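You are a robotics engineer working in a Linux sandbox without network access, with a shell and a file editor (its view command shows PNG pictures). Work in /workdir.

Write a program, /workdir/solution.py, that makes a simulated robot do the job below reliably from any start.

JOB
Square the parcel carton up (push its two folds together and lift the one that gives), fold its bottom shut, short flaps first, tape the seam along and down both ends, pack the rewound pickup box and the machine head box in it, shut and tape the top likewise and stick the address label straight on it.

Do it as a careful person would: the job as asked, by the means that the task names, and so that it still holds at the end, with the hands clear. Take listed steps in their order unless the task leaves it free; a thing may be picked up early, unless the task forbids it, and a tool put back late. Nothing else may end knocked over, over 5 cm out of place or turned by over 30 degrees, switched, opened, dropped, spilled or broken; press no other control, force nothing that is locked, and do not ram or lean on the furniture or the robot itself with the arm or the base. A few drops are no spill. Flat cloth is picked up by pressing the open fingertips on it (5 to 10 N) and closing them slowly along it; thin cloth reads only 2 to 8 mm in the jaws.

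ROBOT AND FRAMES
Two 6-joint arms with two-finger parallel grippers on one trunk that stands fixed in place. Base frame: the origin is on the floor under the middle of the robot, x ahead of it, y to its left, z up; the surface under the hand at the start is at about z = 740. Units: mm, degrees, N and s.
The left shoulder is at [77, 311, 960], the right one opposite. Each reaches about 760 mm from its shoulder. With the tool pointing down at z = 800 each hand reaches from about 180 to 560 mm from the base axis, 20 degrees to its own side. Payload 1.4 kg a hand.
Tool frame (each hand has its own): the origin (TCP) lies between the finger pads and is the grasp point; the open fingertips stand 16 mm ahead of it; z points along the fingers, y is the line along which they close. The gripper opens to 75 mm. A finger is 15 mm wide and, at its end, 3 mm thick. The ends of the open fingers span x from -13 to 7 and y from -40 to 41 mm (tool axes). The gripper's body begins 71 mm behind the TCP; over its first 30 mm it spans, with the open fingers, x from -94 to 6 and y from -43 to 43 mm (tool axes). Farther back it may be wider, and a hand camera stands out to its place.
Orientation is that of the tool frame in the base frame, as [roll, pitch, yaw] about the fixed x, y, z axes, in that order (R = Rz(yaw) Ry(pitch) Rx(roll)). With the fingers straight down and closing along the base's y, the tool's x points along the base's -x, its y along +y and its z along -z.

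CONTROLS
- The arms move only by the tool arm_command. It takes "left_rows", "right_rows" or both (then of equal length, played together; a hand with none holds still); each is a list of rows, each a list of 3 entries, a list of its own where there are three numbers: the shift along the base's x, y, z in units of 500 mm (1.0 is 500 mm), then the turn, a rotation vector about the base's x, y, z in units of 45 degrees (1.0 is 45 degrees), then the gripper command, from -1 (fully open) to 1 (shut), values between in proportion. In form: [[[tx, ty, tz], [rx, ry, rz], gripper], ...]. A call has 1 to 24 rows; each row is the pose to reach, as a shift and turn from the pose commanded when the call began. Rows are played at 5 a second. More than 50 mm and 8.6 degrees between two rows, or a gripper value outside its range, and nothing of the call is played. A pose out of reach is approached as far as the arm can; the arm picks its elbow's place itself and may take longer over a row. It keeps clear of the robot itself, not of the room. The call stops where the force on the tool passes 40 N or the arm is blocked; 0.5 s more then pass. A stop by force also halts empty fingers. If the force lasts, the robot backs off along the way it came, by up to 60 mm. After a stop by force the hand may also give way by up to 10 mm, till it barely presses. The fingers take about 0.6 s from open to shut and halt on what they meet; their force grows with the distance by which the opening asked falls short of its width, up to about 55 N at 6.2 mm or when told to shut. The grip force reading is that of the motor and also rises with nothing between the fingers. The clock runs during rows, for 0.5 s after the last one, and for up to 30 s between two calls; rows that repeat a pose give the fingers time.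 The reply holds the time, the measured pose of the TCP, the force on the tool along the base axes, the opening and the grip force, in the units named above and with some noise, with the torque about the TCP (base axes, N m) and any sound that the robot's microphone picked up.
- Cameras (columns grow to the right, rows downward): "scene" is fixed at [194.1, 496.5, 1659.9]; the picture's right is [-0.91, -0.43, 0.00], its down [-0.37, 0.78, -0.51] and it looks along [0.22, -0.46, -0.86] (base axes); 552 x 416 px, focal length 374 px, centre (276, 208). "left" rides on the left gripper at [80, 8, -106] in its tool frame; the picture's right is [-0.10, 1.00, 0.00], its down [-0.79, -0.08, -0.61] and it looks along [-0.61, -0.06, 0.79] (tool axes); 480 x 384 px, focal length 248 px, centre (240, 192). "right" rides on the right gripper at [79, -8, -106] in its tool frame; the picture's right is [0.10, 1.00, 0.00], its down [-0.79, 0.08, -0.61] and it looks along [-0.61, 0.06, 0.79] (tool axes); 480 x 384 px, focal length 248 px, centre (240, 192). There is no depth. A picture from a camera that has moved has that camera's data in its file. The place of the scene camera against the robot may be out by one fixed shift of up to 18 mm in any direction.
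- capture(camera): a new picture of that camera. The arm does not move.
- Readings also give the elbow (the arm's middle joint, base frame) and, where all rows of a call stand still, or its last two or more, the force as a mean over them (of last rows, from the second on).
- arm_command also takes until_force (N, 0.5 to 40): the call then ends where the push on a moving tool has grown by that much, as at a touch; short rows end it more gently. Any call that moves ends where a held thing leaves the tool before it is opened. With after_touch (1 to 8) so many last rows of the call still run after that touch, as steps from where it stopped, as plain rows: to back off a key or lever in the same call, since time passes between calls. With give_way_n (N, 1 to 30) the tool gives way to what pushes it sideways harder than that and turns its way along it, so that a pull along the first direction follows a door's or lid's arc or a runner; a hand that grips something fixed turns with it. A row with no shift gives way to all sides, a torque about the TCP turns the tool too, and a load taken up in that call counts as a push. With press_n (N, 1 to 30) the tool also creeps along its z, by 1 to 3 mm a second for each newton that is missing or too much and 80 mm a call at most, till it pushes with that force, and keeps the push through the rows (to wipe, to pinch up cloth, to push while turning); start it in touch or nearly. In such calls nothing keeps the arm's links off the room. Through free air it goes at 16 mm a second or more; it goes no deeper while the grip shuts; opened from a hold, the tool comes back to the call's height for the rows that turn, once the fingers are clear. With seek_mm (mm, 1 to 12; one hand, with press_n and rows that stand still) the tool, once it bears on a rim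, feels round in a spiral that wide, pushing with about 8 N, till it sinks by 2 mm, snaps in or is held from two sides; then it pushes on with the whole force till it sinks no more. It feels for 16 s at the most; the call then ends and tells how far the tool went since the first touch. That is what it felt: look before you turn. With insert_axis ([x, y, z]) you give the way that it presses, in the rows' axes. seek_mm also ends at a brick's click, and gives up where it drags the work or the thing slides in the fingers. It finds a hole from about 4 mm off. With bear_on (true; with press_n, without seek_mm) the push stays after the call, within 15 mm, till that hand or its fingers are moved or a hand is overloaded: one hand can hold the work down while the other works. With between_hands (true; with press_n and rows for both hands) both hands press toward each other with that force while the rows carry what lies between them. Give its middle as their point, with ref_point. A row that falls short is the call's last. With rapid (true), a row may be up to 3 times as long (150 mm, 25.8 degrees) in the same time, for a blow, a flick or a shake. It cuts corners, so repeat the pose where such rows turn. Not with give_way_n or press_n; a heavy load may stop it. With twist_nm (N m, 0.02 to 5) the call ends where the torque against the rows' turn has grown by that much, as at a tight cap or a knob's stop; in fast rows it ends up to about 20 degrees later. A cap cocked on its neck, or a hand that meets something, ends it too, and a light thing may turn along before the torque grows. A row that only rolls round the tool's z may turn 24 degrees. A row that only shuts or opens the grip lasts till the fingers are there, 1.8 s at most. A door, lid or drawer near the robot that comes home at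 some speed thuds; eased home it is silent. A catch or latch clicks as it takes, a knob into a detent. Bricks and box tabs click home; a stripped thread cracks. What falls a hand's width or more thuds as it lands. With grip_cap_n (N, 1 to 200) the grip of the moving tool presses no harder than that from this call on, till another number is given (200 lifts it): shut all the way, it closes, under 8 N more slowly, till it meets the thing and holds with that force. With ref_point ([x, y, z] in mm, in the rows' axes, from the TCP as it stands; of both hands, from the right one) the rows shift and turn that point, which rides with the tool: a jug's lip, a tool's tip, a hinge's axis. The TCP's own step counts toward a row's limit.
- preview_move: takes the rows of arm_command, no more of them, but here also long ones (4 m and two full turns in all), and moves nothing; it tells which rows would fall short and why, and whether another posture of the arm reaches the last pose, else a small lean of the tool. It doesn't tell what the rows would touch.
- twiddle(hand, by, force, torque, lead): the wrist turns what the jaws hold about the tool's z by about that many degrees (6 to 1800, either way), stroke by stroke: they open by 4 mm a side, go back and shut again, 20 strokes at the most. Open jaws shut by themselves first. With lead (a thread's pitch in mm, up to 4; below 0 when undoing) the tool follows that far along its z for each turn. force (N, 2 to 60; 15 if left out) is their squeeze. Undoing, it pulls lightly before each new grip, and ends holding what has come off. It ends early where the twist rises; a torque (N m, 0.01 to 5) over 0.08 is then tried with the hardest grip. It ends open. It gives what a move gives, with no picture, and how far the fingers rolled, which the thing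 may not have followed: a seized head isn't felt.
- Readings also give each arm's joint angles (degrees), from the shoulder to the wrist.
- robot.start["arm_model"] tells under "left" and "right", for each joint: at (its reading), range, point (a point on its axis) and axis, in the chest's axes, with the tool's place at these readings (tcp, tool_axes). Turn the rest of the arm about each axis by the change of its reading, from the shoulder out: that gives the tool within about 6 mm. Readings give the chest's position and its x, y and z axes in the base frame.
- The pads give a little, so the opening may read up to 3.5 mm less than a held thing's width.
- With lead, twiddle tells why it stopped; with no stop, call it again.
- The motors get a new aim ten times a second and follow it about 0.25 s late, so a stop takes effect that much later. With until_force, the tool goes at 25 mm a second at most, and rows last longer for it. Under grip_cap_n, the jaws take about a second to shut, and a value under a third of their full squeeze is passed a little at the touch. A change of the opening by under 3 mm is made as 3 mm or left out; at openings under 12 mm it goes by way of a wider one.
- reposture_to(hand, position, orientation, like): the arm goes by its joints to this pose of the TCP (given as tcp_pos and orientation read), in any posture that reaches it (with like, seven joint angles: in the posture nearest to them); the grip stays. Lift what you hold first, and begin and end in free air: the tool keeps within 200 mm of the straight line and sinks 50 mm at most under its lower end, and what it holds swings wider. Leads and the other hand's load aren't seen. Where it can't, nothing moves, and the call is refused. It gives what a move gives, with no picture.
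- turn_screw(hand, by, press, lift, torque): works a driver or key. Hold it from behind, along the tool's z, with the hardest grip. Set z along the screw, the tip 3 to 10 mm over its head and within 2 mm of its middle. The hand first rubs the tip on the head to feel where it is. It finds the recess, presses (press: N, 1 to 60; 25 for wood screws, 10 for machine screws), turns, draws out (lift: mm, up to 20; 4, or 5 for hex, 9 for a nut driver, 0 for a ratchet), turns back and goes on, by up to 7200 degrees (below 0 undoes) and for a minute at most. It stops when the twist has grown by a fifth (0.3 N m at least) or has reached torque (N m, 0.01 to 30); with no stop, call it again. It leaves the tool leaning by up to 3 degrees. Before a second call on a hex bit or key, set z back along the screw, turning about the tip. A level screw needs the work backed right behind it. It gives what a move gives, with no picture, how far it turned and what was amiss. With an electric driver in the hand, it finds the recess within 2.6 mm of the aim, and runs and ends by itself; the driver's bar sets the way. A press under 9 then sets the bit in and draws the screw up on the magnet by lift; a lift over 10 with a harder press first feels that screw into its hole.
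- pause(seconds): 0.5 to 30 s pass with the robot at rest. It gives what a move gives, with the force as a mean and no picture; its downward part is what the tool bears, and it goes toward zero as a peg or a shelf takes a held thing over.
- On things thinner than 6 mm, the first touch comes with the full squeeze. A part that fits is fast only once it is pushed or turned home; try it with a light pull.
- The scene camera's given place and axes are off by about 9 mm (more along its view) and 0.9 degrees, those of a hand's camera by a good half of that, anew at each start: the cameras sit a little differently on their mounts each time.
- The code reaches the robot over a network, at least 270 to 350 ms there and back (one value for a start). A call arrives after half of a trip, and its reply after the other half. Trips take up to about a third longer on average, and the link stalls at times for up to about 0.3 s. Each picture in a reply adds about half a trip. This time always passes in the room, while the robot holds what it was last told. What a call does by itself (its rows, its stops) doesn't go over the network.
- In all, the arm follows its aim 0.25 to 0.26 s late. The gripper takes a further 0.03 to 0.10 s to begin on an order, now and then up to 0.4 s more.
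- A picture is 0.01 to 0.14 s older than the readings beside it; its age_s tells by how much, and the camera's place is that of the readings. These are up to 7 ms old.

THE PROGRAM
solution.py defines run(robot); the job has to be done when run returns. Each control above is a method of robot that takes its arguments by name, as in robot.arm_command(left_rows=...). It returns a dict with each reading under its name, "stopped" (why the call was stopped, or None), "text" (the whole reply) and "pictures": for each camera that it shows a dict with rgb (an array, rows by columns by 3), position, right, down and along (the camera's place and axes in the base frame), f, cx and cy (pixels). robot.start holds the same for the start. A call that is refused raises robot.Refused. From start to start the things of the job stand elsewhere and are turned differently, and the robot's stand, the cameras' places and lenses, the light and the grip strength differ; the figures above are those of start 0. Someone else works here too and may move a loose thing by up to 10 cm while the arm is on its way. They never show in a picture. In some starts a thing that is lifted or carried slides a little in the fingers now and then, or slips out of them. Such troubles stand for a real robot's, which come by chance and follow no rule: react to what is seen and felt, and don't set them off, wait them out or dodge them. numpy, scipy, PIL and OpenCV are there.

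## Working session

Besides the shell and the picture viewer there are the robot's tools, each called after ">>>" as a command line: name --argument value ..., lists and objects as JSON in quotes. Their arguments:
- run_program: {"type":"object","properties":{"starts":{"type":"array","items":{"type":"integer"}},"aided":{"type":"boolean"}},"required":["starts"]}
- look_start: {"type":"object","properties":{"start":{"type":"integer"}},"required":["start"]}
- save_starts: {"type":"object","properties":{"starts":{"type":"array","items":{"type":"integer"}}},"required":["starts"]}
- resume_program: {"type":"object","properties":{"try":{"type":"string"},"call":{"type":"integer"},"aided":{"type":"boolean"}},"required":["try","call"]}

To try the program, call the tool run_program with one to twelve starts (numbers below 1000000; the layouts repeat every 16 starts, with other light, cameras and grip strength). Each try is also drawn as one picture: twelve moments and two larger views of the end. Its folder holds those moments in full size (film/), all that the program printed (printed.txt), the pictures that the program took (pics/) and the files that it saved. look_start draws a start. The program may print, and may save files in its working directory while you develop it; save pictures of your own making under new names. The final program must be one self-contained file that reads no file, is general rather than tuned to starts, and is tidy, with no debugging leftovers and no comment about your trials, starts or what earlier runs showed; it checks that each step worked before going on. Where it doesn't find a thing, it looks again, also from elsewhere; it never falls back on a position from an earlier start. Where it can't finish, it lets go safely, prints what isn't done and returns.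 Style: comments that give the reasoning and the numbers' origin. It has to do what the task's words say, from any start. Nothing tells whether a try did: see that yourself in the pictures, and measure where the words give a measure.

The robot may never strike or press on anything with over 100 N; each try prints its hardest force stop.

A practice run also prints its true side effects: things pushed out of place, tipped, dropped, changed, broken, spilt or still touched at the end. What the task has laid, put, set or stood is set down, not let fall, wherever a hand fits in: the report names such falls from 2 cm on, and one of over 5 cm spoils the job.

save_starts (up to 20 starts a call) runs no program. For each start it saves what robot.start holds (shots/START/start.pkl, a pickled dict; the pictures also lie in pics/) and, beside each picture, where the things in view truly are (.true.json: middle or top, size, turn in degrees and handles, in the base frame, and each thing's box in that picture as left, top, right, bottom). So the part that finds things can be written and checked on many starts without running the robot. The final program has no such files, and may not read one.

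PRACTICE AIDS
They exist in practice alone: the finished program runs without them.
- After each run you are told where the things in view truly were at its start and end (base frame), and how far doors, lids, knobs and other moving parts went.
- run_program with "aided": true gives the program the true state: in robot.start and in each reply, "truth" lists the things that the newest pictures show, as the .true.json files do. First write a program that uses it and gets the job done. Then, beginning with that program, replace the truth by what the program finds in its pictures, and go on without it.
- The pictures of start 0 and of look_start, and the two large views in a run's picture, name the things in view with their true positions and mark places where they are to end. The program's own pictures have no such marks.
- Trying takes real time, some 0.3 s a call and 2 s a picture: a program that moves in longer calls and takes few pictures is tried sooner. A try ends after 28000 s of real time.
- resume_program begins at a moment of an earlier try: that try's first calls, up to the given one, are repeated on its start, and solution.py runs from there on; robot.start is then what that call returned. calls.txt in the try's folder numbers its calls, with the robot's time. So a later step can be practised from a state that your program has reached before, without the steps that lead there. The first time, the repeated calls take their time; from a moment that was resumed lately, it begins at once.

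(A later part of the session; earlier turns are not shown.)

>>> run_program --starts '[128,129,130,131,132,133,136,137,138,140,141,142]' --aided true

```text
start 128: the program ran to its end; ended at 1420 s after 698 calls; force stops 0; side effects: parcel back top is still touched; parcel front top is still touched; picture: runs/097_start128/film.png
truly, at the start (base frame, mm): parcel carton middle [520.0, -142.0, 742.0], turned -108.0 degrees; rewound pickup box middle [609.0, 105.0, 772.0], turned -174.0 degrees; parcel carton inside top [478.0, -128.0, 818.0], turned -108.0 degrees; machine head box middle [600.0, 194.0, 769.0], turned -174.0 degrees; address label middle [450.0, 134.0, 827.0], turned 96.0 degrees; parcel carton back bottom flap middle [389.0, -257.0, 751.0], turned to 0.0 degrees (shut 90.0, open 0.0); parcel carton front bottom flap middle [435.0, -114.0, 742.0], turned to 0.0 degrees (shut 90.0, open 0.0); parcel carton left bottom flap middle [450.0, -82.0, 748.0], turned to 0.0 degrees (shut 90.0, open 0.0); parcel carton back wall middle [474.0, -284.0, 751.0], turned to 178.0 degrees (shut 90.0, open 0.0); parcel carton left wall middle [531.0, -108.0, 748.0], turned to 2.0 degrees (shut 90.0, open 0.0); parcel carton back top flap middle [558.0, -311.0, 751.0], turned to 0.0 degrees (shut 90.0, open 0.0); parcel carton front top flap middle [605.0, -169.0, 742.0], turned to 0.0 degrees (shut 90.0, open 0.0); parcel carton left top flap middle [612.0, -134.0, 748.0], turned to 0.0 degrees (shut 90.0, open 0.0); label feeder middle [424.0, 132.0, 789.0], turned 96.0 degrees; olive work board middle [517.0, 141.0, 746.0], turned 96.0 degrees; red tape gun middle [528.0, -530.0, 769.0], turned 0.0 degrees
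truly, at the end (base frame, mm): parcel carton middle [443.0, -113.0, 792.0], turned -57.0 degrees; address label middle [450.0, 134.0, 827.0], turned 96.0 degrees; parcel carton left top flap middle [339.0, -93.0, 839.0], turned to 90.0 degrees (shut 90.0, open 0.0); parcel carton left wall middle [318.0, -61.0, 792.0], turned to 89.8 degrees (shut 90.0, open 0.0); parcel carton back top flap middle [346.0, -176.0, 843.0], turned to 90.3 degrees (shut 90.0, open 0.0); parcel carton front top flap middle [411.0, -134.0, 843.0], turned to 90.3 degrees (shut 90.0, open 0.0); parcel carton back wall middle [314.0, -197.0, 792.0], turned to 90.2 degrees (shut 90.0, open 0.0); parcel carton right top flap middle [419.0, -217.0, 839.0], turned to 90.0 degrees (shut 90.0, open 0.0); parcel carton right wall middle [440.0, -249.0, 792.0], turned to 89.8 degrees (shut 90.0, open 0.0); label feeder middle [424.0, 132.0, 789.0], turned 96.0 degrees; olive work board middle [517.0, 141.0, 746.0], turned 96.0 degrees; red tape gun middle [425.0, -640.0, 767.0], turned 114.0 degrees; carton leaflet middle [828.0, -210.0, 873.0], turned -90.0 degrees
truly, parts that move: parcel carton back bottom flap turns from 90 (shut) to 0 (open) degrees: 0 at the start, -12.7 to 90.3 on the way, 90 at the end; parcel carton front bottom flap turns from 90 (shut) to 0 (open) degrees: 0 at the start, -1.5 to 90.3 on the way, 90 at the end; parcel carton left bottom flap turns from 90 (shut) to 0 (open) degrees: 0 at the start, -1 to 133.9 on the way, 89.7 at the end; parcel carton back wall turns from 90 (shut) to 0 (open) degrees: 178 at the start, 45 to 178 on the way, 90.2 at the end; parcel carton left wall turns from 90 (shut) to 0 (open) degrees: 2 at the start, 2 to 135 on the way, 89.8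 at the end; parcel carton back top flap turns from 90 (shut) to 0 (open) degrees: 0 at the start, -3.4 to 90.3 on the way, 90.3 at the end; parcel carton front top flap turns from 90 (shut) to 0 (open) degrees: 0 at the start, -12.1 to 90.3 on the way, 90.3 at the end; parcel carton left top flap turns from 90 (shut) to 0 (open) degrees: 0 at the start, -1.2 to 130.6 on the way, 90 at the end

start 129: the program ran to its end; ended at 1469 s after 739 calls; force stops 1, the hardest at 40 N; side effects: none; picture: runs/097_start129/film.png
truly, at the start (base frame, mm): rewound pickup box middle [526.0, 109.0, 772.0], turned -144.0 degrees; parcel carton inside top [356.0, -224.0, 818.0], turned -83.0 degrees; machine head box middle [473.0, 182.0, 769.0], turned -144.0 degrees; address label middle [374.0, 55.0, 827.0], turned 126.0 degrees; parcel carton left bottom flap middle [311.0, -195.0, 748.0], turned to 0.0 degrees (shut 90.0, open 0.0); parcel carton left wall middle [395.0, -184.0, 748.0], turned to 2.0 degrees (shut 90.0, open 0.0); parcel carton front bottom flap middle [312.0, -230.0, 742.0], turned to 0.0 degrees (shut 90.0, open 0.0); parcel carton left top flap middle [480.0, -173.0, 748.0], turned to 0.0 degrees (shut 90.0, open 0.0); parcel carton front top flap middle [488.0, -207.0, 742.0], turned to 0.0 degrees (shut 90.0, open 0.0); parcel carton back bottom flap middle [331.0, -379.0, 751.0], turned to 0.0 degrees (shut 90.0, open 0.0); parcel carton back wall middle [419.0, -367.0, 751.0], turned to 178.0 degrees (shut 90.0, open 0.0); label feeder middle [353.0, 40.0, 789.0], turned 126.0 degrees; parcel carton back top flap middle [507.0, -356.0, 751.0], turned to 0.0 degrees (shut 90.0, open 0.0); olive work board middle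 [428.0, 94.0, 746.0], turned 126.0 degrees; carton leaflet middle [738.0, -289.0, 873.0], turned -91.0 degrees
truly, at the end (base frame, mm): parcel carton middle [481.0, -224.0, 792.0], turned -84.0 degrees; address label middle [426.0, -231.0, 845.0], turned -175.0 degrees; red tape gun middle [431.0, -630.0, 769.0], turned 23.0 degrees; polishing cloth middle [446.0, -880.0, 758.0], its own corners [[380.0, -816.0, 741.0], [351.0, -896.0, 763.0], [502.0, -876.0, 741.0], [471.0, -774.0, 741.0]], 25% lying open; label feeder middle [346.0, 61.0, 789.0], turned 136.0 degrees; parcel carton right wall middle [417.0, -344.0, 792.0], turned to 89.5 degrees (shut 90.0, open 0.0); olive work board middle [428.0, 94.0, 746.0], turned 126.0 degrees; parcel carton right top flap middle [413.0, -306.0, 839.0], turned to 89.7 degrees (shut 90.0, open 0.0); parcel carton back wall middle [328.0, -242.0, 792.0], turned to 90.5 degrees (shut 90.0, open 0.0); parcel carton back top flap middle [366.0, -238.0, 843.0], turned to 90.0 degrees (shut 90.0, open 0.0); parcel carton back bottom flap middle [366.0, -238.0, 742.0], turned to 90.0 degrees (shut 90.0, open 0.0)
truly, parts that move: parcel carton left bottom flap turns from 90 (shut) to 0 (open) degrees: 0 at the start, 0 to 137 on the way, 89.7 at the end; parcel carton left wall turns from 90 (shut) to 0 (open) degrees: 2 at the start, 2 to 135 on the way, 89.5 at the end; parcel carton front bottom flap turns from 90 (shut) to 0 (open) degrees: 0 at the start, -1.5 to 90.3 on the way, 90 at the end; parcel carton left top flap turns from 90 (shut) to 0 (open) degrees: 0 at the start, 0 to 129.1 on the way, 89.7 at the end; parcel carton front top flap turns from 90 (shut) to 0 (open) degrees: 0 at the start, -16.8 to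 90.1 on the way, 90 at the end; parcel carton back bottom flap turns from 90 (shut) to 0 (open) degrees: 0 at the start, -14.9 to 90.3 on the way, 90 at the end; parcel carton back wall turns from 90 (shut) to 0 (open) degrees: 178 at the start, 45 to 178 on the way, 90.5 at the end; parcel carton back top flap turns from 90 (shut) to 0 (open) degrees: 0 at the start, -4.8 to 90.3 on the way, 90 at the end
done

start 130: the program ran to its end; ended at 1283 s after 632 calls; force stops 0; side effects: none; picture: runs/097_start130/film.png
truly, at the start (base frame, mm): rewound pickup box middle [447.0, 72.0, 772.0], turned 86.0 degrees; parcel carton inside top [395.0, -196.0, 818.0], turned -125.0 degrees; machine head box middle [537.0, 66.0, 769.0], turned 86.0 degrees; address label middle [502.0, 224.0, 827.0], turned -4.0 degrees; parcel carton front bottom flap middle [359.0, -170.0, 742.0], turned to 0.0 degrees (shut 90.0, open 0.0); parcel carton left bottom flap middle [382.0, -144.0, 748.0], turned to 0.0 degrees (shut 90.0, open 0.0); parcel carton back bottom flap middle [273.0, -293.0, 751.0], turned to 0.0 degrees (shut 90.0, open 0.0); parcel carton left wall middle [452.0, -192.0, 748.0], turned to 2.0 degrees (shut 90.0, open 0.0); parcel carton back wall middle [346.0, -344.0, 751.0], turned to 178.0 degrees (shut 90.0, open 0.0); label feeder middle [504.0, 250.0, 789.0], turned -4.0 degrees; parcel carton left top flap middle [521.0, -241.0, 748.0], turned to 0.0 degrees (shut 90.0, open 0.0); parcel carton front top flap middle [504.0, -272.0, 742.0], turned to 0.0 degrees (shut 90.0, open 0.0); parcel carton back top flap middle [419.0, -395.0, 751.0], turned to 0.0 degrees (shut 90.0, open 0.0); olive work board middle [498.0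, 157.0, 746.0], turned -4.0 degrees
truly, at the end (base frame, mm): parcel carton middle [420.0, -139.0, 792.0], turned -57.0 degrees; address label middle [310.0, -162.0, 845.0], turned -143.0 degrees; red tape gun middle [395.0, -570.0, 769.0], turned -9.0 degrees; polishing cloth middle [447.0, -830.0, 758.0], its own corners [[380.0, -766.0, 741.0], [352.0, -846.0, 763.0], [502.0, -826.0, 741.0], [471.0, -724.0, 741.0]], 25% lying open; label feeder middle [504.0, 250.0, 789.0], turned -4.0 degrees; parcel carton back top flap middle [323.0, -202.0, 843.0], turned to 90.1 degrees (shut 90.0, open 0.0); olive work board middle [498.0, 157.0, 746.0], turned -4.0 degrees; parcel carton front top flap middle [388.0, -160.0, 843.0], turned to 90.1 degrees (shut 90.0, open 0.0)
truly, parts that move: parcel carton front bottom flap turns from 90 (shut) to 0 (open) degrees: 0 at the start, -1.5 to 90.3 on the way, 90 at the end; parcel carton left bottom flap turns from 90 (shut) to 0 (open) degrees: 0 at the start, 0 to 133.2 on the way, 89.7 at the end; parcel carton back bottom flap turns from 90 (shut) to 0 (open) degrees: 0 at the start, -33.8 to 90.3 on the way, 90 at the end; parcel carton left wall turns from 90 (shut) to 0 (open) degrees: 2 at the start, 2 to 135 on the way, 89.7 at the end; parcel carton back wall turns from 90 (shut) to 0 (open) degrees: 178 at the start, 45 to 178 on the way, 90.3 at the end; parcel carton left top flap turns from 90 (shut) to 0 (open) degrees: 0 at the start, -0.3 to 129.5 on the way, 89.8 at the end; parcel carton front top flap turns from 90 (shut) to 0 (open) degrees: 0 at the start, -16.8 to 90.3 on the way, 90.1 at the end; parcel carton back top flap turns from 90 (shut) to 0 (open) degrees: 0 at the start, -3.9 to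 90.3 on the way, 90.1 at the end
done

start 131: the program ran to its end; ended at 1192 s after 602 calls; force stops 0; side effects: none; picture: runs/097_start131/film.png
truly, at the start (base frame, mm): parcel carton middle [375.0, -42.0, 742.0], turned -99.0 degrees; rewound pickup box middle [441.0, 300.0, 772.0], turned 10.0 degrees; parcel carton inside top [331.0, -35.0, 818.0], turned -99.0 degrees; machine head box middle [458.0, 211.0, 769.0], turned 10.0 degrees; address label middle [602.0, 283.0, 827.0], turned -80.0 degrees; parcel carton left bottom flap middle [297.0, 6.0, 748.0], turned to 0.0 degrees (shut 90.0, open 0.0); parcel carton front bottom flap middle [288.0, -28.0, 742.0], turned to 0.0 degrees (shut 90.0, open 0.0); parcel carton left wall middle [381.0, -7.0, 748.0], turned to 2.0 degrees (shut 90.0, open 0.0); parcel carton back bottom flap middle [264.0, -176.0, 751.0], turned to 0.0 degrees (shut 90.0, open 0.0); parcel carton back wall middle [352.0, -190.0, 751.0], turned to 178.0 degrees (shut 90.0, open 0.0); parcel carton left top flap middle [465.0, -20.0, 748.0], turned to 0.0 degrees (shut 90.0, open 0.0); parcel carton front top flap middle [463.0, -56.0, 742.0], turned to 0.0 degrees (shut 90.0, open 0.0); parcel carton back top flap middle [439.0, -204.0, 751.0], turned to 0.0 degrees (shut 90.0, open 0.0)
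truly, at the end (base frame, mm): address label middle [384.0, -111.0, 846.0], turned -143.0 degrees; red tape gun middle [435.0, -452.0, 769.0], turned -23.0 degrees; parcel carton right wall middle [428.0, -225.0, 792.0], turned to 89.7 degrees (shut 90.0, open 0.0); parcel carton right top flap middle [405.0, -195.0, 839.0], turned to 89.9 degrees (shut 90.0, open 0.0); parcel carton back wall middle [299.0, -183.0, 792.0], turned to 90.3 degrees (shut 90.0, open 0.0); parcel carton back top flap middle [330.0, -160.0, 843.0], turned to 90.0 degrees (shut 90.0, open 0.0); polishing cloth middle [447.0, -730.0, 758.0], its own corners [[380.0, -666.0, 741.0], [352.0, -746.0, 763.0], [502.0, -726.0, 741.0], [471.0, -624.0, 741.0]], 25% lying open; parcel carton front top flap middle [391.0, -113.0, 843.0], turned to 90.2 degrees (shut 90.0, open 0.0); olive work board middle [536.0, 271.0, 746.0], turned -80.0 degrees; parcel carton left top flap middle [316.0, -77.0, 839.0], turned to 89.9 degrees (shut 90.0, open 0.0); label feeder middle [628.0, 288.0, 789.0], turned -79.0 degrees; parcel carton left wall middle [293.0, -47.0, 792.0], turned to 89.7 degrees (shut 90.0, open 0.0)
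truly, parts that move: parcel carton left bottom flap turns from 90 (shut) to 0 (open) degrees: 0 at the start, 0 to 135 on the way, 89.7 at the end; parcel carton front bottom flap turns from 90 (shut) to 0 (open) degrees: 0 at the start, -1.5 to 90.3 on the way, 90 at the end; parcel carton left wall turns from 90 (shut) to 0 (open) degrees: 2 at the start, 2 to 135 on the way, 89.7 at the end; parcel carton back bottom flap turns from 90 (shut) to 0 (open) degrees: 0 at the start, -14.6 to 90.3 on the way, 90 at the end; parcel carton back wall turns from 90 (shut) to 0 (open) degrees: 178 at the start, 45 to 178 on the way, 90.3 at the end; parcel carton left top flap turns from 90 (shut) to 0 (open) degrees: 0 at the start, 0 to 129.8 on the way, 89.9 at the end; parcel carton front top flap turns from 90 (shut) to 0 (open) degrees: 0 at the start, -21.8 to 90.3 on the way, 90.2 at the end; parcel carton back top flap turns from 90 (shut) to 0 (open) degrees: 0 at the start, -4.2 to 90.3 on the way, 90 at the end
done

start 132: the program ran to its end; ended at 1426 s after 705 calls; force stops 0; side effects: none; picture: runs/097_start132/film.png
truly, at the start (base frame, mm): parcel carton middle [458.0, -96.0, 742.0], turned -78.0 degrees; rewound pickup box middle [414.0, 144.0, 772.0], turned 111.0 degrees; parcel carton inside top [414.0, -105.0, 818.0], turned -78.0 degrees; machine head box middle [498.0, 176.0, 769.0], turned 111.0 degrees; address label middle [401.0, 305.0, 827.0], turned 21.0 degrees; label feeder middle [392.0, 329.0, 789.0], turned 21.0 degrees; olive work board middle [425.0, 242.0, 746.0], turned 21.0 degrees; parcel carton left bottom flap middle [368.0, -79.0, 748.0], turned to 0.0 degrees (shut 90.0, open 0.0);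 parcel carton front bottom flap middle [371.0, -114.0, 742.0], turned to 0.0 degrees (shut 90.0, open 0.0); parcel carton left wall middle [451.0, -62.0, 748.0], turned to 2.0 degrees (shut 90.0, open 0.0); parcel carton back bottom flap middle [401.0, -261.0, 751.0], turned to 0.0 degrees (shut 90.0, open 0.0); parcel carton left top flap middle [534.0, -44.0, 748.0], turned to 0.0 degrees (shut 90.0, open 0.0); parcel carton back wall middle [488.0, -243.0, 751.0], turned to 178.0 degrees (shut 90.0, open 0.0); parcel carton front top flap middle [545.0, -78.0, 742.0], turned to 0.0 degrees (shut 90.0, open 0.0); parcel carton back top flap middle [575.0, -225.0, 751.0], turned to 0.0 degrees (shut 90.0, open 0.0)
truly, at the end (base frame, mm): parcel carton middle [451.0, -69.0, 792.0], turned -52.0 degrees; address label middle [412.0, -100.0, 845.0], turned 40.0 degrees; red tape gun middle [442.0, -419.0, 769.0], turned -7.0 degrees; label feeder middle [392.0, 329.0, 789.0], turned 21.0 degrees; parcel carton right wall middle [461.0, -205.0, 792.0], turned to 89.8 degrees (shut 90.0, open 0.0); parcel carton right top flap middle [437.0, -175.0, 839.0], turned to 89.8 degrees (shut 90.0, open 0.0); parcel carton back wall middle [331.0, -165.0, 792.0], turned to 90.2 degrees (shut 90.0, open 0.0); olive work board middle [425.0, 242.0, 746.0], turned 21.0 degrees; parcel carton back top flap middle [361.0, -141.0, 843.0], turned to 90.0 degrees (shut 90.0, open 0.0); parcel carton front top flap middle [421.0, -93.0, 843.0], turned to 90.1 degrees (shut 90.0, open 0.0); polishing cloth middle [496.0, -730.0, 758.0], its own corners [[430.0, -666.0, 741.0], [401.0, -746.0, 763.0], [552.0, -726.0, 741.0], [521.0, -624.0, 741.0]], 25% lying open; parcel carton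 left wall middle [322.0, -30.0, 792.0], turned to 89.8 degrees (shut 90.0, open 0.0); parcel carton left top flap middle [345.0, -60.0, 839.0], turned to 89.8 degrees (shut 90.0, open 0.0); carton leaflet middle [774.0, -235.0, 873.0], turned -86.0 degrees
truly, parts that move: parcel carton left bottom flap turns from 90 (shut) to 0 (open) degrees: 0 at the start, 0 to 130.2 on the way, 89.7 at the end; parcel carton front bottom flap turns from 90 (shut) to 0 (open) degrees: 0 at the start, -1.5 to 90.3 on the way, 90 at the end; parcel carton left wall turns from 90 (shut) to 0 (open) degrees: 2 at the start, 2 to 135 on the way, 89.8 at the end; parcel carton back bottom flap turns from 90 (shut) to 0 (open) degrees: 0 at the start, -15.9 to 90.3 on the way, 90 at the end; parcel carton left top flap turns from 90 (shut) to 0 (open) degrees: 0 at the start, 0 to 125.3 on the way, 89.8 at the end; parcel carton back wall turns from 90 (shut) to 0 (open) degrees: 178 at the start, 45 to 178 on the way, 90.2 at the end; parcel carton front top flap turns from 90 (shut) to 0 (open) degrees: 0 at the start, -16.5 to 90.3 on the way, 90.1 at the end; parcel carton back top flap turns from 90 (shut) to 0 (open) degrees: 0 at the start, -26.7 to 90.3 on the way, 90 at the end
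done

start 133: the program ran to its end; ended at 1322 s after 654 calls; force stops 0; side effects: none; picture: runs/097_start133/film.png
truly, at the start (base frame, mm): parcel carton middle [463.0, -134.0, 742.0], turned -86.0 degrees; rewound pickup box middle [504.0, 95.0, 772.0], turned 162.0 degrees; parcel carton inside top [418.0, -137.0, 818.0], turned -86.0 degrees; machine head box middle [531.0, 181.0, 769.0], turned 162.0 degrees; address label middle [370.0, 186.0, 827.0], turned 72.0 degrees; parcel carton left bottom flap middle [375.0, -105.0, 748.0], turned to 0.0 degrees (shut 90.0, open 0.0); parcel carton front bottom flap middle [374.0, -141.0, 742.0], turned to 0.0 degrees (shut 90.0, open 0.0); parcel carton left wall middle [460.0, -99.0, 748.0], turned to 2.0 degrees (shut 90.0, open 0.0); parcel carton back bottom flap middle [386.0, -290.0, 751.0], turned to 0.0 degrees (shut 90.0, open 0.0); label feeder middle [345.0, 194.0, 789.0], turned 72.0 degrees; parcel carton back wall middle [474.0, -283.0, 751.0], turned to 178.0 degrees (shut 90.0, open 0.0); parcel carton left top flap middle [545.0, -92.0, 748.0], turned to 0.0 degrees (shut 90.0, open 0.0); parcel carton front top flap middle [551.0, -127.0, 742.0], turned to 0.0 degrees (shut 90.0, open 0.0); olive work board middle [434.0, 165.0, 746.0], turned 72.0 degrees; parcel carton back top flap middle [563.0, -276.0, 751.0], turned to 0.0 degrees (shut 90.0, open 0.0)
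truly, at the end (base frame, mm): parcel carton middle [414.0, -98.0, 792.0], turned -53.0 degrees; address label middle [323.0, -140.0, 845.0], turned 30.0 degrees; red tape gun middle [517.0, -611.0, 769.0], turned -6.0 degrees; label feeder middle [346.0, 194.0, 789.0], turned 73.0 degrees; polishing cloth middle [497.0, -830.0, 758.0], its own corners [[430.0, -766.0, 741.0], [402.0, -846.0, 763.0], [552.0, -826.0, 741.0], [521.0, -724.0, 741.0]], 25% lying open; olive work board middle [434.0, 165.0, 746.0], turned 72.0 degrees; parcel carton left wall middle [286.0, -55.0, 792.0], turned to 89.6 degrees (shut 90.0, open 0.0); parcel carton left top flap middle [309.0, -85.0, 839.0], turned to 89.8 degrees (shut 90.0, open 0.0); parcel carton right top flap middle [397.0, -203.0, 839.0], turned to 89.8 degrees (shut 90.0, open 0.0); parcel carton front top flap middle [384.0, -121.0, 843.0], turned to 90.1 degrees (shut 90.0, open 0.0); parcel carton back wall middle [292.0, -191.0, 792.0], turned to 90.4 degrees (shut 90.0, open 0.0)
truly, parts that move: parcel carton left bottom flap turns from 90 (shut) to 0 (open) degrees: 0 at the start, 0 to 134.2 on the way, 89.7 at the end; parcel carton front bottom flap turns from 90 (shut) to 0 (open) degrees: 0 at the start, -1.5 to 90.3 on the way, 90 at the end; parcel carton left wall turns from 90 (shut) to 0 (open) degrees: 2 at the start, 2 to 135 on the way, 89.6 at the end; parcel carton back bottom flap turns from 90 (shut) to 0 (open) degrees: 0 at the start, -16 to 90.3 on the way, 90 at the end; parcel carton back wall turns from 90 (shut) to 0 (open) degrees: 178 at the start, 45 to 178 on the way, 90.4 at the end; parcel carton left top flap turns from 90 (shut) to 0 (open) degrees: 0 at the start, -0.1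 to 130.2 on the way, 89.8 at the end; parcel carton front top flap turns from 90 (shut) to 0 (open) degrees: 0 at the start, -25 to 90.3 on the way, 90.1 at the end; parcel carton back top flap turns from 90 (shut) to 0 (open) degrees: 0 at the start, -5.9 to 90.3 on the way, 90.1 at the end
The label is not quite straight.
done

start 136: the program ran to its end; ended at 1520 s after 698 calls; force stops 0; side effects: none; picture: runs/097_start136/film.png
truly, at the start (base frame, mm): rewound pickup box middle [594.0, 130.0, 772.0], turned 28.0 degrees; parcel carton inside top [512.0, -234.0, 818.0], turned -112.0 degrees; machine head box middle [635.0, 50.0, 769.0], turned 28.0 degrees; address label middle [752.0, 162.0, 827.0], turned -62.0 degrees; parcel carton back bottom flap middle [415.0, -356.0, 751.0], turned to 0.0 degrees (shut 90.0, open 0.0); parcel carton front bottom flap middle [471.0, -217.0, 742.0], turned to 0.0 degrees (shut 90.0, open 0.0); parcel carton left bottom flap middle [488.0, -186.0, 748.0], turned to 0.0 degrees (shut 90.0, open 0.0); parcel carton back wall middle [497.0, -389.0, 751.0], turned to 178.0 degrees (shut 90.0, open 0.0); parcel carton left wall middle [567.0, -218.0, 748.0], turned to 2.0 degrees (shut 90.0, open 0.0); parcel carton left top flap middle [645.0, -250.0, 748.0], turned to 0.0 degrees (shut 90.0, open 0.0); parcel carton back top flap middle [580.0, -423.0, 751.0], turned to 0.0 degrees (shut 90.0, open 0.0); parcel carton front top flap middle [636.0, -284.0, 742.0], turned to 0.0 degrees (shut 90.0, open 0.0)
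truly, at the end (base frame, mm): address label middle [421.0, -101.0, 845.0], turned -144.0 degrees; red tape gun middle [589.0, -596.0, 769.0], turned 0.0 degrees; polishing cloth middle [596.0, -830.0, 758.0], its own corners [[530.0, -766.0, 741.0], [501.0, -846.0, 763.0], [652.0, -826.0, 741.0], [621.0, -724.0, 741.0]], 25% lying open; parcel carton right wall middle [488.0, -243.0, 792.0], turned to 90.1 degrees (shut 90.0, open 0.0); parcel carton right top flap middle [465.0, -212.0, 839.0], turned to 89.7 degrees (shut 90.0, open 0.0); parcel carton back wall middle [359.0, -200.0, 792.0], turned to 89.9 degrees (shut 90.0, open 0.0); parcel carton left top flap middle [376.0, -96.0, 839.0], turned to 89.7 degrees (shut 90.0, open 0.0); parcel carton back top flap middle [390.0, -177.0, 843.0], turned to 89.9 degrees (shut 90.0, open 0.0)
truly, parts that move: parcel carton back bottom flap turns from 90 (shut) to 0 (open) degrees: 0 at the start, -16.4 to 90.3 on the way, 90 at the end; parcel carton front bottom flap turns from 90 (shut) to 0 (open) degrees: 0 at the start, -1.5 to 90.3 on the way, 90 at the end; parcel carton left bottom flap turns from 90 (shut) to 0 (open) degrees: 0 at the start, 0 to 133 on the way, 89.7 at the end; parcel carton back wall turns from 90 (shut) to 0 (open) degrees: 178 at the start, 45 to 178 on the way, 89.9 at the end; parcel carton left wall turns from 90 (shut) to 0 (open) degrees: 2 at the start, 2 to 135 on the way, 90.1 at the end; parcel carton left top flap turns from 90 (shut) to 0 (open) degrees: 0 at the start, -0.4 to 129.9 on the way, 89.7 at the end; parcel carton back top flap turns from 90 (shut) to 0 (open) degrees: 0 at the start, -6.2 to 90.3 on the way, 89.9 at the end; parcel carton front top flap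 turns from 90 (shut) to 0 (open) degrees: 0 at the start, -9.5 to 90.1 on the way, 90 at the end
done

start 137: the program ran to its end; ended at 1225 s after 609 calls; force stops 0; side effects: none; picture: runs/097_start137/film.png
truly, at the start (base frame, mm): parcel carton middle [551.0, -177.0, 742.0], turned -94.0 degrees; rewound pickup box middle [479.0, 205.0, 772.0], turned -15.0 degrees; parcel carton inside top [506.0, -174.0, 818.0], turned -94.0 degrees; machine head box middle [455.0, 118.0, 769.0], turned -15.0 degrees; address label middle [617.0, 121.0, 827.0], turned -105.0 degrees; parcel carton left bottom flap middle [468.0, -136.0, 748.0], turned to 0.0 degrees (shut 90.0, open 0.0); parcel carton front bottom flap middle [462.0, -171.0, 742.0], turned to 0.0 degrees (shut 90.0, open 0.0); parcel carton back bottom flap middle [452.0, -320.0, 751.0], turned to 0.0 degrees (shut 90.0, open 0.0); parcel carton left wall middle [553.0, -141.0, 748.0], turned to 2.0 degrees (shut 90.0, open 0.0); parcel carton right bottom flap middle [454.0, -356.0, 744.0], turned to -0.0 degrees (shut 90.0, open 0.0)
truly, at the end (base frame, mm): address label middle [414.0, -84.0, 845.0], turned -140.0 degrees; red tape gun middle [577.0, -531.0, 769.0], turned -1.0 degrees; polishing cloth middle [597.0, -780.0, 758.0], its own corners [[530.0, -716.0, 741.0], [502.0, -796.0, 763.0], [652.0, -776.0, 741.0], [621.0, -674.0, 741.0]], 25% lying open; parcel carton right wall middle [491.0, -216.0, 792.0], turned to 89.6 degrees (shut 90.0, open 0.0); parcel carton right top flap middle [467.0, -187.0, 839.0], turned to 89.8 degrees (shut 90.0, open 0.0); olive work board middle [552.0, 138.0, 746.0], turned -105.0 degrees; parcel carton back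 wall middle [361.0, -179.0, 792.0], turned to 90.4 degrees (shut 90.0, open 0.0); parcel carton back top flap middle [390.0, -155.0, 843.0], turned to 90.0 degrees (shut 90.0, open 0.0); parcel carton left wall middle [349.0, -43.0, 792.0], turned to 89.6 degrees (shut 90.0, open 0.0); parcel carton left top flap middle [373.0, -73.0, 839.0], turned to 89.8 degrees (shut 90.0, open 0.0); label feeder middle [642.0, 114.0, 789.0], turned -105.0 degrees; parcel carton front top flap middle [450.0, -105.0, 843.0], turned to 90.1 degrees (shut 90.0, open 0.0)
truly, parts that move: parcel carton left bottom flap turns from 90 (shut) to 0 (open) degrees: 0 at the start, 0 to 131.1 on the way, 89.7 at the end; parcel carton front bottom flap turns from 90 (shut) to 0 (open) degrees: 0 at the start, -1.5 to 90.3 on the way, 90 at the end; parcel carton back bottom flap turns from 90 (shut) to 0 (open) degrees: 0 at the start, -16 to 90.3 on the way, 90 at the end; parcel carton left wall turns from 90 (shut) to 0 (open) degrees: 2 at the start, 2 to 135 on the way, 89.6 at the end; parcel carton right bottom flap turns from 90 (shut) to 0 (open) degrees: -0 at the start, -0.1 to 128 on the way, 89.7 at the end; parcel carton left top flap turns from 90 (shut) to 0 (open) degrees: 0 at the start, 0 to 130.1 on the way, 89.8 at the end; parcel carton front top flap turns from 90 (shut) to 0 (open) degrees: 0 at the start, -13.8 to 90.3 on the way, 90.1 at the end; parcel carton back wall turns from 90 (shut) to 0 (open) degrees: 178 at the start, 45 to 178 on the way, 90.4 at the end
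done

start 138: the program ran to its end; ended at 1504 s after 735 calls; force stops 0; side effects: none; picture: runs/097_start138/film.png
truly, at the start (base frame, mm): parcel carton middle [404.0, -71.0, 742.0], turned -86.0 degrees; rewound pickup box middle [610.0, 256.0, 772.0], turned -147.0 degrees; parcel carton inside top [360.0, -75.0, 818.0], turned -86.0 degrees; machine head box middle [561.0, 332.0, 769.0], turned -147.0 degrees; address label middle [456.0, 210.0, 827.0], turned 123.0 degrees; parcel carton left bottom flap middle [317.0, -43.0, 748.0], turned to 0.0 degrees (shut 90.0, open 0.0); parcel carton front bottom flap middle [316.0, -78.0, 742.0], turned to 0.0 degrees (shut 90.0, open 0.0); label feeder middle [434.0, 195.0, 789.0], turned 123.0 degrees; parcel carton left wall middle [402.0, -36.0, 748.0], turned to 2.0 degrees (shut 90.0, open 0.0); parcel carton back bottom flap middle [327.0, -228.0, 751.0], turned to 0.0 degrees (shut 90.0, open 0.0); parcel carton back wall middle [416.0, -221.0, 751.0], turned to 178.0 degrees (shut 90.0, open 0.0); parcel carton left top flap middle [486.0, -30.0, 748.0], turned to 0.0 degrees (shut 90.0, open 0.0); parcel carton front top flap middle [493.0, -65.0, 742.0], turned to 0.0 degrees (shut 90.0, open 0.0); olive work board middle [512.0, 246.0, 746.0], turned 123.0 degrees; parcel carton back top flap middle [504.0, -214.0, 751.0], turned to 0.0 degrees (shut 90.0, open 0.0)
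truly, at the end (base frame, mm): parcel carton middle [465.0, -34.0, 792.0], turned -75.0 degrees; address label middle [400.0, -12.0, 845.0], turned -173.0 degrees; red tape gun middle [373.0, -520.0, 769.0], turned -3.0 degrees; label feeder middle [421.0, 202.0, 789.0], turned 112.0 degrees; polishing cloth middle [446.0, -730.0, 758.0], its own corners [[380.0, -666.0, 741.0], [351.0, -746.0, 763.0], [502.0, -726.0, 741.0], [471.0, -624.0, 741.0]], 25% lying open; parcel carton left top flap middle [372.0, 18.0, 839.0], turned to 89.8 degrees (shut 90.0, open 0.0); parcel carton left wall middle [362.0, 54.0, 792.0], turned to 89.6 degrees (shut 90.0, open 0.0); olive work board middle [512.0, 246.0, 746.0], turned 123.0 degrees; parcel carton front top flap middle [428.0, -43.0, 843.0], turned to 90.1 degrees (shut 90.0, open 0.0); parcel carton back top flap middle [353.0, -64.0, 843.0], turned to 90.0 degrees (shut 90.0, open 0.0); parcel carton right wall middle [419.0, -162.0, 792.0], turned to 89.6 degrees (shut 90.0, open 0.0); parcel carton back wall middle [316.0, -74.0, 792.0], turned to 90.4 degrees (shut 90.0, open 0.0); parcel carton right top flap middle [409.0, -125.0, 839.0], turned to 89.8 degrees (shut 90.0, open 0.0)
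truly, parts that move: parcel carton left bottom flap turns from 90 (shut) to 0 (open) degrees: 0 at the start, 0 to 134.3 on the way, 89.7 at the end; parcel carton front bottom flap turns from 90 (shut) to 0 (open) degrees: 0 at the start, -1.5 to 90.3 on the way, 90 at the end; parcel carton left wall turns from 90 (shut) to 0 (open) degrees: 2 at the start, 2 to 135 on the way, 89.6 at the end; parcel carton back bottom flap turns from 90 (shut) to 0 (open) degrees: 0 at the start, -16.1 to 90.3 on the way, 90 at the end; parcel carton back wall turns from 90 (shut) to 0 (open) degrees: 178 at the start, 45 to 178 on the way, 90.4 at the end; parcel carton left top flap turns from 90 (shut) to 0 (open) degrees: 0 at the start, -0.8 to 130.5 on the way, 89.8 at the end; parcel carton front top flap turns from 90 (shut) to 0 (open) degrees: 0 at the start, -15.4 to 90.3 on the way, 90.1 at the end; parcel carton back top flap turns from 90 (shut) to 0 (open) degrees: 0 at the start, -6.2 to 90.3 on the way, 90 at the end
The label is not quite straight.
done

start 140: the program ran to its end; ended at 1599 s after 767 calls; force stops 0; side effects: none; picture: runs/097_start140/film.png
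truly, at the start (base frame, mm): rewound pickup box middle [421.0, -23.0, 772.0], turned 131.0 degrees; parcel carton inside top [343.0, -240.0, 818.0], turned -90.0 degrees; machine head box middle [490.0, 36.0, 769.0], turned 131.0 degrees; address label middle [354.0, 124.0, 827.0], turned 41.0 degrees; parcel carton front bottom flap middle [299.0, -240.0, 742.0], turned to 0.0 degrees (shut 90.0, open 0.0); parcel carton left bottom flap middle [303.0, -205.0, 748.0], turned to 0.0 degrees (shut 90.0, open 0.0); parcel carton back bottom flap middle [299.0, -390.0, 751.0], turned to 0.0 degrees (shut 90.0, open 0.0); parcel carton left wall middle [388.0, -205.0, 748.0], turned to 2.0 degrees (shut 90.0, open 0.0); parcel carton back wall middle [388.0, -390.0, 751.0], turned to 178.0 degrees (shut 90.0, open 0.0); parcel carton left top flap middle [473.0, -205.0, 748.0], turned to 0.0 degrees (shut 90.0, open 0.0); parcel carton front top flap middle [477.0, -240.0, 742.0], turned to 0.0 degrees (shut 90.0, open 0.0); label feeder middle [337.0, 143.0, 789.0], turned 41.0 degrees; parcel carton back top flap middle [477.0, -390.0, 751.0], turned to 0.0 degrees (shut 90.0, open 0.0); olive work board middle [398.0, 73.0, 746.0], turned 41.0 degrees; red tape gun middle [428.0, -630.0, 769.0], turned 0.0 degrees
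truly, at the end (base frame, mm): parcel carton middle [427.0, -222.0, 792.0], turned -59.0 degrees; address label middle [337.0, -273.0, 845.0], turned 29.0 degrees; red tape gun middle [427.0, -630.0, 769.0], turned 0.0 degrees; label feeder middle [337.0, 143.0, 789.0], turned 41.0 degrees; polishing cloth middle [446.0, -880.0, 758.0], its own corners [[380.0, -816.0, 741.0], [351.0, -896.0, 763.0], [502.0, -876.0, 741.0], [469.0, -772.0, 741.0]], 25% lying open; olive work board middle [398.0, 73.0, 746.0], turned 41.0 degrees; parcel carton right top flap middle [399.0, -325.0, 839.0], turned to 89.9 degrees (shut 90.0, open 0.0); parcel carton back wall middle [295.0, -301.0, 792.0], turned to 90.4 degrees (shut 90.0, open 0.0); parcel carton back top flap middle [328.0, -282.0, 843.0], turned to 90.0 degrees (shut 90.0, open 0.0); parcel carton front top flap middle [394.0, -242.0, 843.0], turned to 90.2 degrees (shut 90.0, open 0.0); parcel carton left top flap middle [324.0, -198.0, 839.0], turned to 89.9 degrees (shut 90.0, open 0.0)
truly, parts that move: parcel carton front bottom flap turns from 90 (shut) to 0 (open) degrees: 0 at the start, -1.5 to 90.3 on the way, 90 at the end; parcel carton left bottom flap turns from 90 (shut) to 0 (open) degrees: 0 at the start, 0 to 133.2 on the way, 89.7 at the end; parcel carton back bottom flap turns from 90 (shut) to 0 (open) degrees: 0 at the start, -31.6 to 90.3 on the way, 90 at the end; parcel carton left wall turns from 90 (shut) to 0 (open) degrees: 2 at the start, 2 to 135 on the way, 89.6 at the end; parcel carton back wall turns from 90 (shut) to 0 (open) degrees: 178 at the start, 45 to 178 on the way, 90.4 at the end; parcel carton left top flap turns from 90 (shut) to 0 (open) degrees: 0 at the start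, -0.6 to 133.3 on the way, 89.9 at the end; parcel carton front top flap turns from 90 (shut) to 0 (open) degrees: 0 at the start, -13.6 to 90.3 on the way, 90.2 at the end; parcel carton back top flap turns from 90 (shut) to 0 (open) degrees: 0 at the start, -21.6 to 90.3 on the way, 90 at the end
done

start 141: the program ran to its end; ended at 1854 s after 898 calls; force stops 0; side effects: none; picture: runs/097_start141/film.png
truly, at the start (base frame, mm): parcel carton middle [493.0, -21.0, 742.0], turned -90.0 degrees; rewound pickup box middle [606.0, 382.0, 772.0], turned -90.0 degrees; parcel carton inside top [448.0, -21.0, 818.0], turned -90.0 degrees; machine head box middle [516.0, 382.0, 769.0], turned -90.0 degrees; address label middle [561.0, 227.0, 827.0], turned 180.0 degrees; parcel carton front bottom flap middle [404.0, -21.0, 742.0], turned to 0.0 degrees (shut 90.0, open 0.0); parcel carton left bottom flap middle [408.0, 14.0, 748.0], turned to 0.0 degrees (shut 90.0, open 0.0); parcel carton back bottom flap middle [404.0, -171.0, 751.0], turned to 0.0 degrees (shut 90.0, open 0.0); parcel carton left wall middle [493.0, 14.0, 748.0], turned to 2.0 degrees (shut 90.0, open 0.0); parcel carton back wall middle [493.0, -171.0, 751.0], turned to 178.0 degrees (shut 90.0, open 0.0); parcel carton left top flap middle [578.0, 14.0, 748.0], turned to 0.0 degrees (shut 90.0, open 0.0); parcel carton front top flap middle [582.0, -21.0, 742.0], turned to 0.0 degrees (shut 90.0, open 0.0); parcel carton back top flap middle [581.0, -171.0, 751.0], turned to 0.0 degrees (shut 90.0, open 0.0); label feeder middle [561.0, 201.0, 789.0], turned 180.0 degrees
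truly, at the end (base frame, mm): parcel carton middle [484.0, -86.0, 792.0], turned -50.0 degrees; address label middle [561.0, 214.0, 846.0], turned 180.0 degrees; label feeder middle [561.0, 201.0, 789.0], turned 180.0 degrees; olive work board middle [561.0, 294.0, 746.0], turned 180.0 degrees; parcel carton left wall middle [353.0, -50.0, 792.0], turned to 89.5 degrees (shut 90.0, open 0.0); parcel carton left top flap middle [378.0, -79.0, 839.0], turned to 89.9 degrees (shut 90.0, open 0.0); red tape gun middle [484.0, -538.0, 769.0], turned 30.0 degrees; parcel carton front top flap middle [454.0, -110.0, 843.0], turned to 90.2 degrees (shut 90.0, open 0.0); parcel carton back wall middle [367.0, -186.0, 792.0], turned to 90.5 degrees (shut 90.0, open 0.0)
truly, parts that move: parcel carton front bottom flap turns from 90 (shut) to 0 (open) degrees: 0 at the start, -1.5 to 90.3 on the way, 90 at the end; parcel carton left bottom flap turns from 90 (shut) to 0 (open) degrees: 0 at the start, 0 to 135.1 on the way, 89.7 at the end; parcel carton back bottom flap turns from 90 (shut) to 0 (open) degrees: 0 at the start, -15 to 90.3 on the way, 90 at the end; parcel carton left wall turns from 90 (shut) to 0 (open) degrees: 2 at the start, 2 to 135 on the way, 89.5 at the end; parcel carton back wall turns from 90 (shut) to 0 (open) degrees: 178 at the start, 45 to 178 on the way, 90.5 at the end; parcel carton left top flap turns from 90 (shut) to 0 (open) degrees: 0 at the start, 0 to 129.5 on the way, 89.9 at the end; parcel carton front top flap turns from 90 (shut) to 0 (open) degrees: 0 at the start, -13.4 to 90.3 on the way, 90.2 at the end; parcel carton back top flap turns from 90 (shut) to 0 (open) degrees: 0 at the start, -6 to 90.3 on the way, 90.1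 at the end
failed in regroup3

start 142: the program ran to its end; ended at 1301 s after 611 calls; force stops 0; side effects: none; picture: runs/097_start142/film.png
truly, at the start (base frame, mm): parcel carton middle [409.0, -158.0, 742.0], turned -106.0 degrees; rewound pickup box middle [482.0, 269.0, 772.0], turned -91.0 degrees; parcel carton inside top [366.0, -146.0, 818.0], turned -106.0 degrees; machine head box middle [392.0, 271.0, 769.0], turned -91.0 degrees; address label middle [435.0, 115.0, 827.0], turned 179.0 degrees; parcel carton left bottom flap middle [337.0, -101.0, 748.0], turned to 0.0 degrees (shut 90.0, open 0.0); parcel carton front bottom flap middle [323.0, -134.0, 742.0], turned to 0.0 degrees (shut 90.0, open 0.0); label feeder middle [434.0, 89.0, 789.0], turned 179.0 degrees; parcel carton left wall middle [418.0, -124.0, 748.0], turned to 2.0 degrees (shut 90.0, open 0.0); parcel carton back bottom flap middle [282.0, -278.0, 751.0], turned to 0.0 degrees (shut 90.0, open 0.0); olive work board middle [436.0, 182.0, 746.0], turned 179.0 degrees; parcel carton back wall middle [367.0, -302.0, 751.0], turned to 178.0 degrees (shut 90.0, open 0.0); parcel carton right bottom flap middle [276.0, -312.0, 744.0], turned to -0.0 degrees (shut 90.0, open 0.0); parcel carton left top flap middle [500.0, -148.0, 748.0], turned to 0.0 degrees (shut 90.0, open 0.0); parcel carton front top flap middle [494.0, -183.0, 742.0], turned to 0.0 degrees (shut 90.0, open 0.0); parcel carton right wall middle [357.0, -336.0, 744.0], turned to 2.0 degrees (shut 90.0, open 0.0)
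truly, at the end (base frame, mm): parcel carton middle [406.0, -130.0, 792.0], turned -61.0 degrees; address label middle [361.0, -163.0, 845.0], turned -153.0 degrees; red tape gun middle [464.0, -528.0, 769.0], turned 3.0 degrees; polishing cloth middle [497.0, -780.0, 758.0], its own corners [[430.0, -716.0, 741.0], [402.0, -796.0, 763.0], [552.0, -776.0, 741.0], [521.0, -674.0, 741.0]], 25% lying open; parcel carton right wall middle [393.0, -266.0, 792.0], turned to 89.6 degrees (shut 90.0, open 0.0); olive work board middle [436.0, 182.0, 746.0], turned 179.0 degrees; label feeder middle [434.0, 89.0, 789.0], turned 179.0 degrees; parcel carton right top flap middle [374.0, -232.0, 839.0], turned to 89.8 degrees (shut 90.0, open 0.0); parcel carton back wall middle [272.0, -205.0, 792.0], turned to 90.4 degrees (shut 90.0, open 0.0); parcel carton back top flap middle [305.0, -187.0, 843.0], turned to 90.0 degrees (shut 90.0, open 0.0); parcel carton left wall middle [285.0, -70.0, 792.0], turned to 89.6 degrees (shut 90.0, open 0.0); parcel carton front top flap middle [372.0, -149.0, 843.0], turned to 90.1 degrees (shut 90.0, open 0.0)
truly, parts that move: parcel carton left bottom flap turns from 90 (shut) to 0 (open) degrees: 0 at the start, 0 to 133.8 on the way, 89.7 at the end; parcel carton front bottom flap turns from 90 (shut) to 0 (open) degrees: 0 at the start, -1.5 to 90.3 on the way, 90.1 at the end; parcel carton left wall turns from 90 (shut) to 0 (open) degrees: 2 at the start, 2 to 135 on the way, 89.6 at the end; parcel carton back bottom flap turns from 90 (shut) to 0 (open) degrees: 0 at the start, -34.5 to 90.3 on the way, 90 at the end; parcel carton back wall turns from 90 (shut) to 0 (open) degrees: 178 at the start, 45 to 178 on the way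, 90.4 at the end; parcel carton right bottom flap turns from 90 (shut) to 0 (open) degrees: -0 at the start, -0 to 134.6 on the way, 89.7 at the end; parcel carton left top flap turns from 90 (shut) to 0 (open) degrees: 0 at the start, 0 to 127.4 on the way, 89.9 at the end; parcel carton front top flap turns from 90 (shut) to 0 (open) degrees: 0 at the start, -21.8 to 90.3 on the way, 90.1 at the end
done
```

```bash
cd /workdir; pkill -f "top -b"; pkill -f "seq 1 30"; awk 'NR>=200 && NR<=226' top.txt | cut -c1-90; for d in runs/097_*; do echo "### $d $(grep -c '^==' $d/log.txt) $(grep '^==' $d/log.txt | tail -1 | cut -c1-50)"; awk '/^==/{s=$2" "$3} /TROUBLE|FAILED|CUT/{print "  ["s"]", substr($0,3,130)}' $d/log.txt | uniq -c; done
```

```text
19968 agent     20   0  539212 150728  61664 S   0.2   3.7   0:42.60 python3.13
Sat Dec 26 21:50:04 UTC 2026
top - 21:50:10 up 16:54,  0 users,  load average: 0.25, 0.59, 0.62
Tasks: 129 total, 1 running, 128 sleep, 0 d-sleep, 0 stopped, 0 zombie
%Cpu(s):  1.2 us,  0.5 sy,  0.0 ni, 98.2 id,  0.0 wa,  0.0 hi,  0.1 si,  0.0 st 
MiB Mem :   3984.7 total,   2142.7 free,   1607.3 used,    492.5 buff/cache     
MiB Swap:      0.0 total,      0.0 free,      0.0 used.   2377.4 avail Mem 

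  PID USER      PR  NI    VIRT    RES    SHR S  %CPU  %MEM     TIME+ COMMAND
18219 root      20   0       0      0      0 I   0.8   0.0   0:08.65 kdamond.0
  439 root      20   0   47248  32584   5648 S   0.6   0.8   4:40.22 python3.13
    1 root      10 -10   83404  26524   9956 S   0.4   0.7   3:18.13 process_a+
19887 agent     20   0  564088 175036  61700 S   0.4   4.3   0:44.67 python3.13
18140 root      20   0       0      0      0 I   0.2   0.0   0:00.63 kworker/0+
19884 agent     20   0   19328  15712   8708 S   0.2   0.4   0:01.19 python3.13
19896 agent     20   0  549664 160620  61864 S   0.2   3.9   0:43.08 python3.13
19902 agent     20   0   19248  15636   8724 S   0.2   0.4   0:01.23 python3.13
19905 agent     20   0  539716 150848  61884 S   0.2   3.7   0:51.44 python3.13
19916 agent     20   0  539552 150416  61724 S   0.2   3.7   0:37.97 python3.13
19943 agent     20   0   19388  15784   8720 S   0.2   0.4   0:01.17 python3.13
19976 agent     20   0  529940 140904  61724 S   0.2   3.5   0:47.43 python3.13
19984 agent     20   0  567004 178720  61624 S   0.2   4.4   0:47.99 python3.13
    2 root      20   0       0      0      0 S   0.0   0.0   0:00.01 kthreadd
    3 root      20   0       0      0      0 S   0.0   0.0   0:00.00 pool_work+
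    4 root       0 -20       0      0      0 I   0.0   0.0   0:00.00 kworker/R+
    5 root       0 -20       0      0      0 I   0.0   0.0   0:00.00 kworker/R+
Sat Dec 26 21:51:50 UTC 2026
### runs/097_start128 32 == regroup2 call 698 t1420 real 2591 | bB=90 bT=90
      2   [pack2 call] TROUBLE the left hand finds no room for packing @ pack:998 plan:57 planned:39 planned:62
      1   [tape2 call] TROUBLE stopped in row 9 (right hand): the held thing left the tool; the commanded pose is now the measured one @ tape:775 lay_str
      5   [regroup2 call] TROUBLE the gun is not found @ regroup:1265 find:372
      1   [regroup2 call] T
### runs/097_start129 31 == move_gun3 call 725 t1444 real 2645 | bB=90 bT=9
      1   [square_up1 call] TROUBLE stopped in row 2 (right hand): the force on the tool passed its limit at 40 N (the readings are from after the @ square_up
      1   [pack2 call] TROUBLE the machine head box does not come to stand @ pack:1011 put_box:939
      1   [stick_label3 call] TROUBLE the feeder has been moved @ stick_label:1116 confirm:345
### runs/097_start130 24 == move_gun3 call 618 t1257 real 2359 | bB=90 bT=9
### runs/097_start131 23 == move_gun3 call 588 t1166 real 2286 | bB=90 bT=9
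### runs/097_start132 28 == move_gun3 call 690 t1397 real 2530 | bB=90 bT=9
      1   [pack2 call] TROUBLE the rewound pickup box has been moved @ pack:1003 take_box:914 confirm:345
### runs/097_start133 25 == move_gun3 call 640 t1294 real 2430 | bB=90 bT=9
### runs/097_start136 27 == move_gun3 call 684 t1489 real 2616 | bB=90 bT=9
      1   [square_up1 call] TROUBLE a fingertip has slipped over its fold @ square_up:162 push_open:230
### runs/097_start137 23 == move_gun3 call 595 t1196 real 2221 | bB=90 bT=9
### runs/097_start138 30 == move_gun3 call 722 t1480 real 2839 | bB=90 bT=9
      1   [pack2 call] TROUBLE stopped in row 1 (left hand): the held thing left the tool; the commanded pose is now the measured one @ pack:996 bring_ne
      1   [pack2 call] TROUBLE stopped in row 5 (left hand): the held thing left the tool; the commanded pose is now the measured one @ pack:1007 go:76
### runs/097_start140 28 == move_gun3 call 753 t1570 real 2902 | bB=90 bT=9
      1   [tape1 call] TROUBLE the roller has left the seam @ tape:775 lay_strip:890 roll:826
### runs/097_start141 35 == regroup3 call 890 t1839 real 3019 | bB=90 bT=90
      5   [press_label3 call] TROUBLE the label is not found @ press_label:1172 find:372
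      1   [regroup3 call] ILED press_label does not succeed
### runs/097_start142 23 == move_gun3 call 597 t1270 real 2315 | bB=90 bT=9
```

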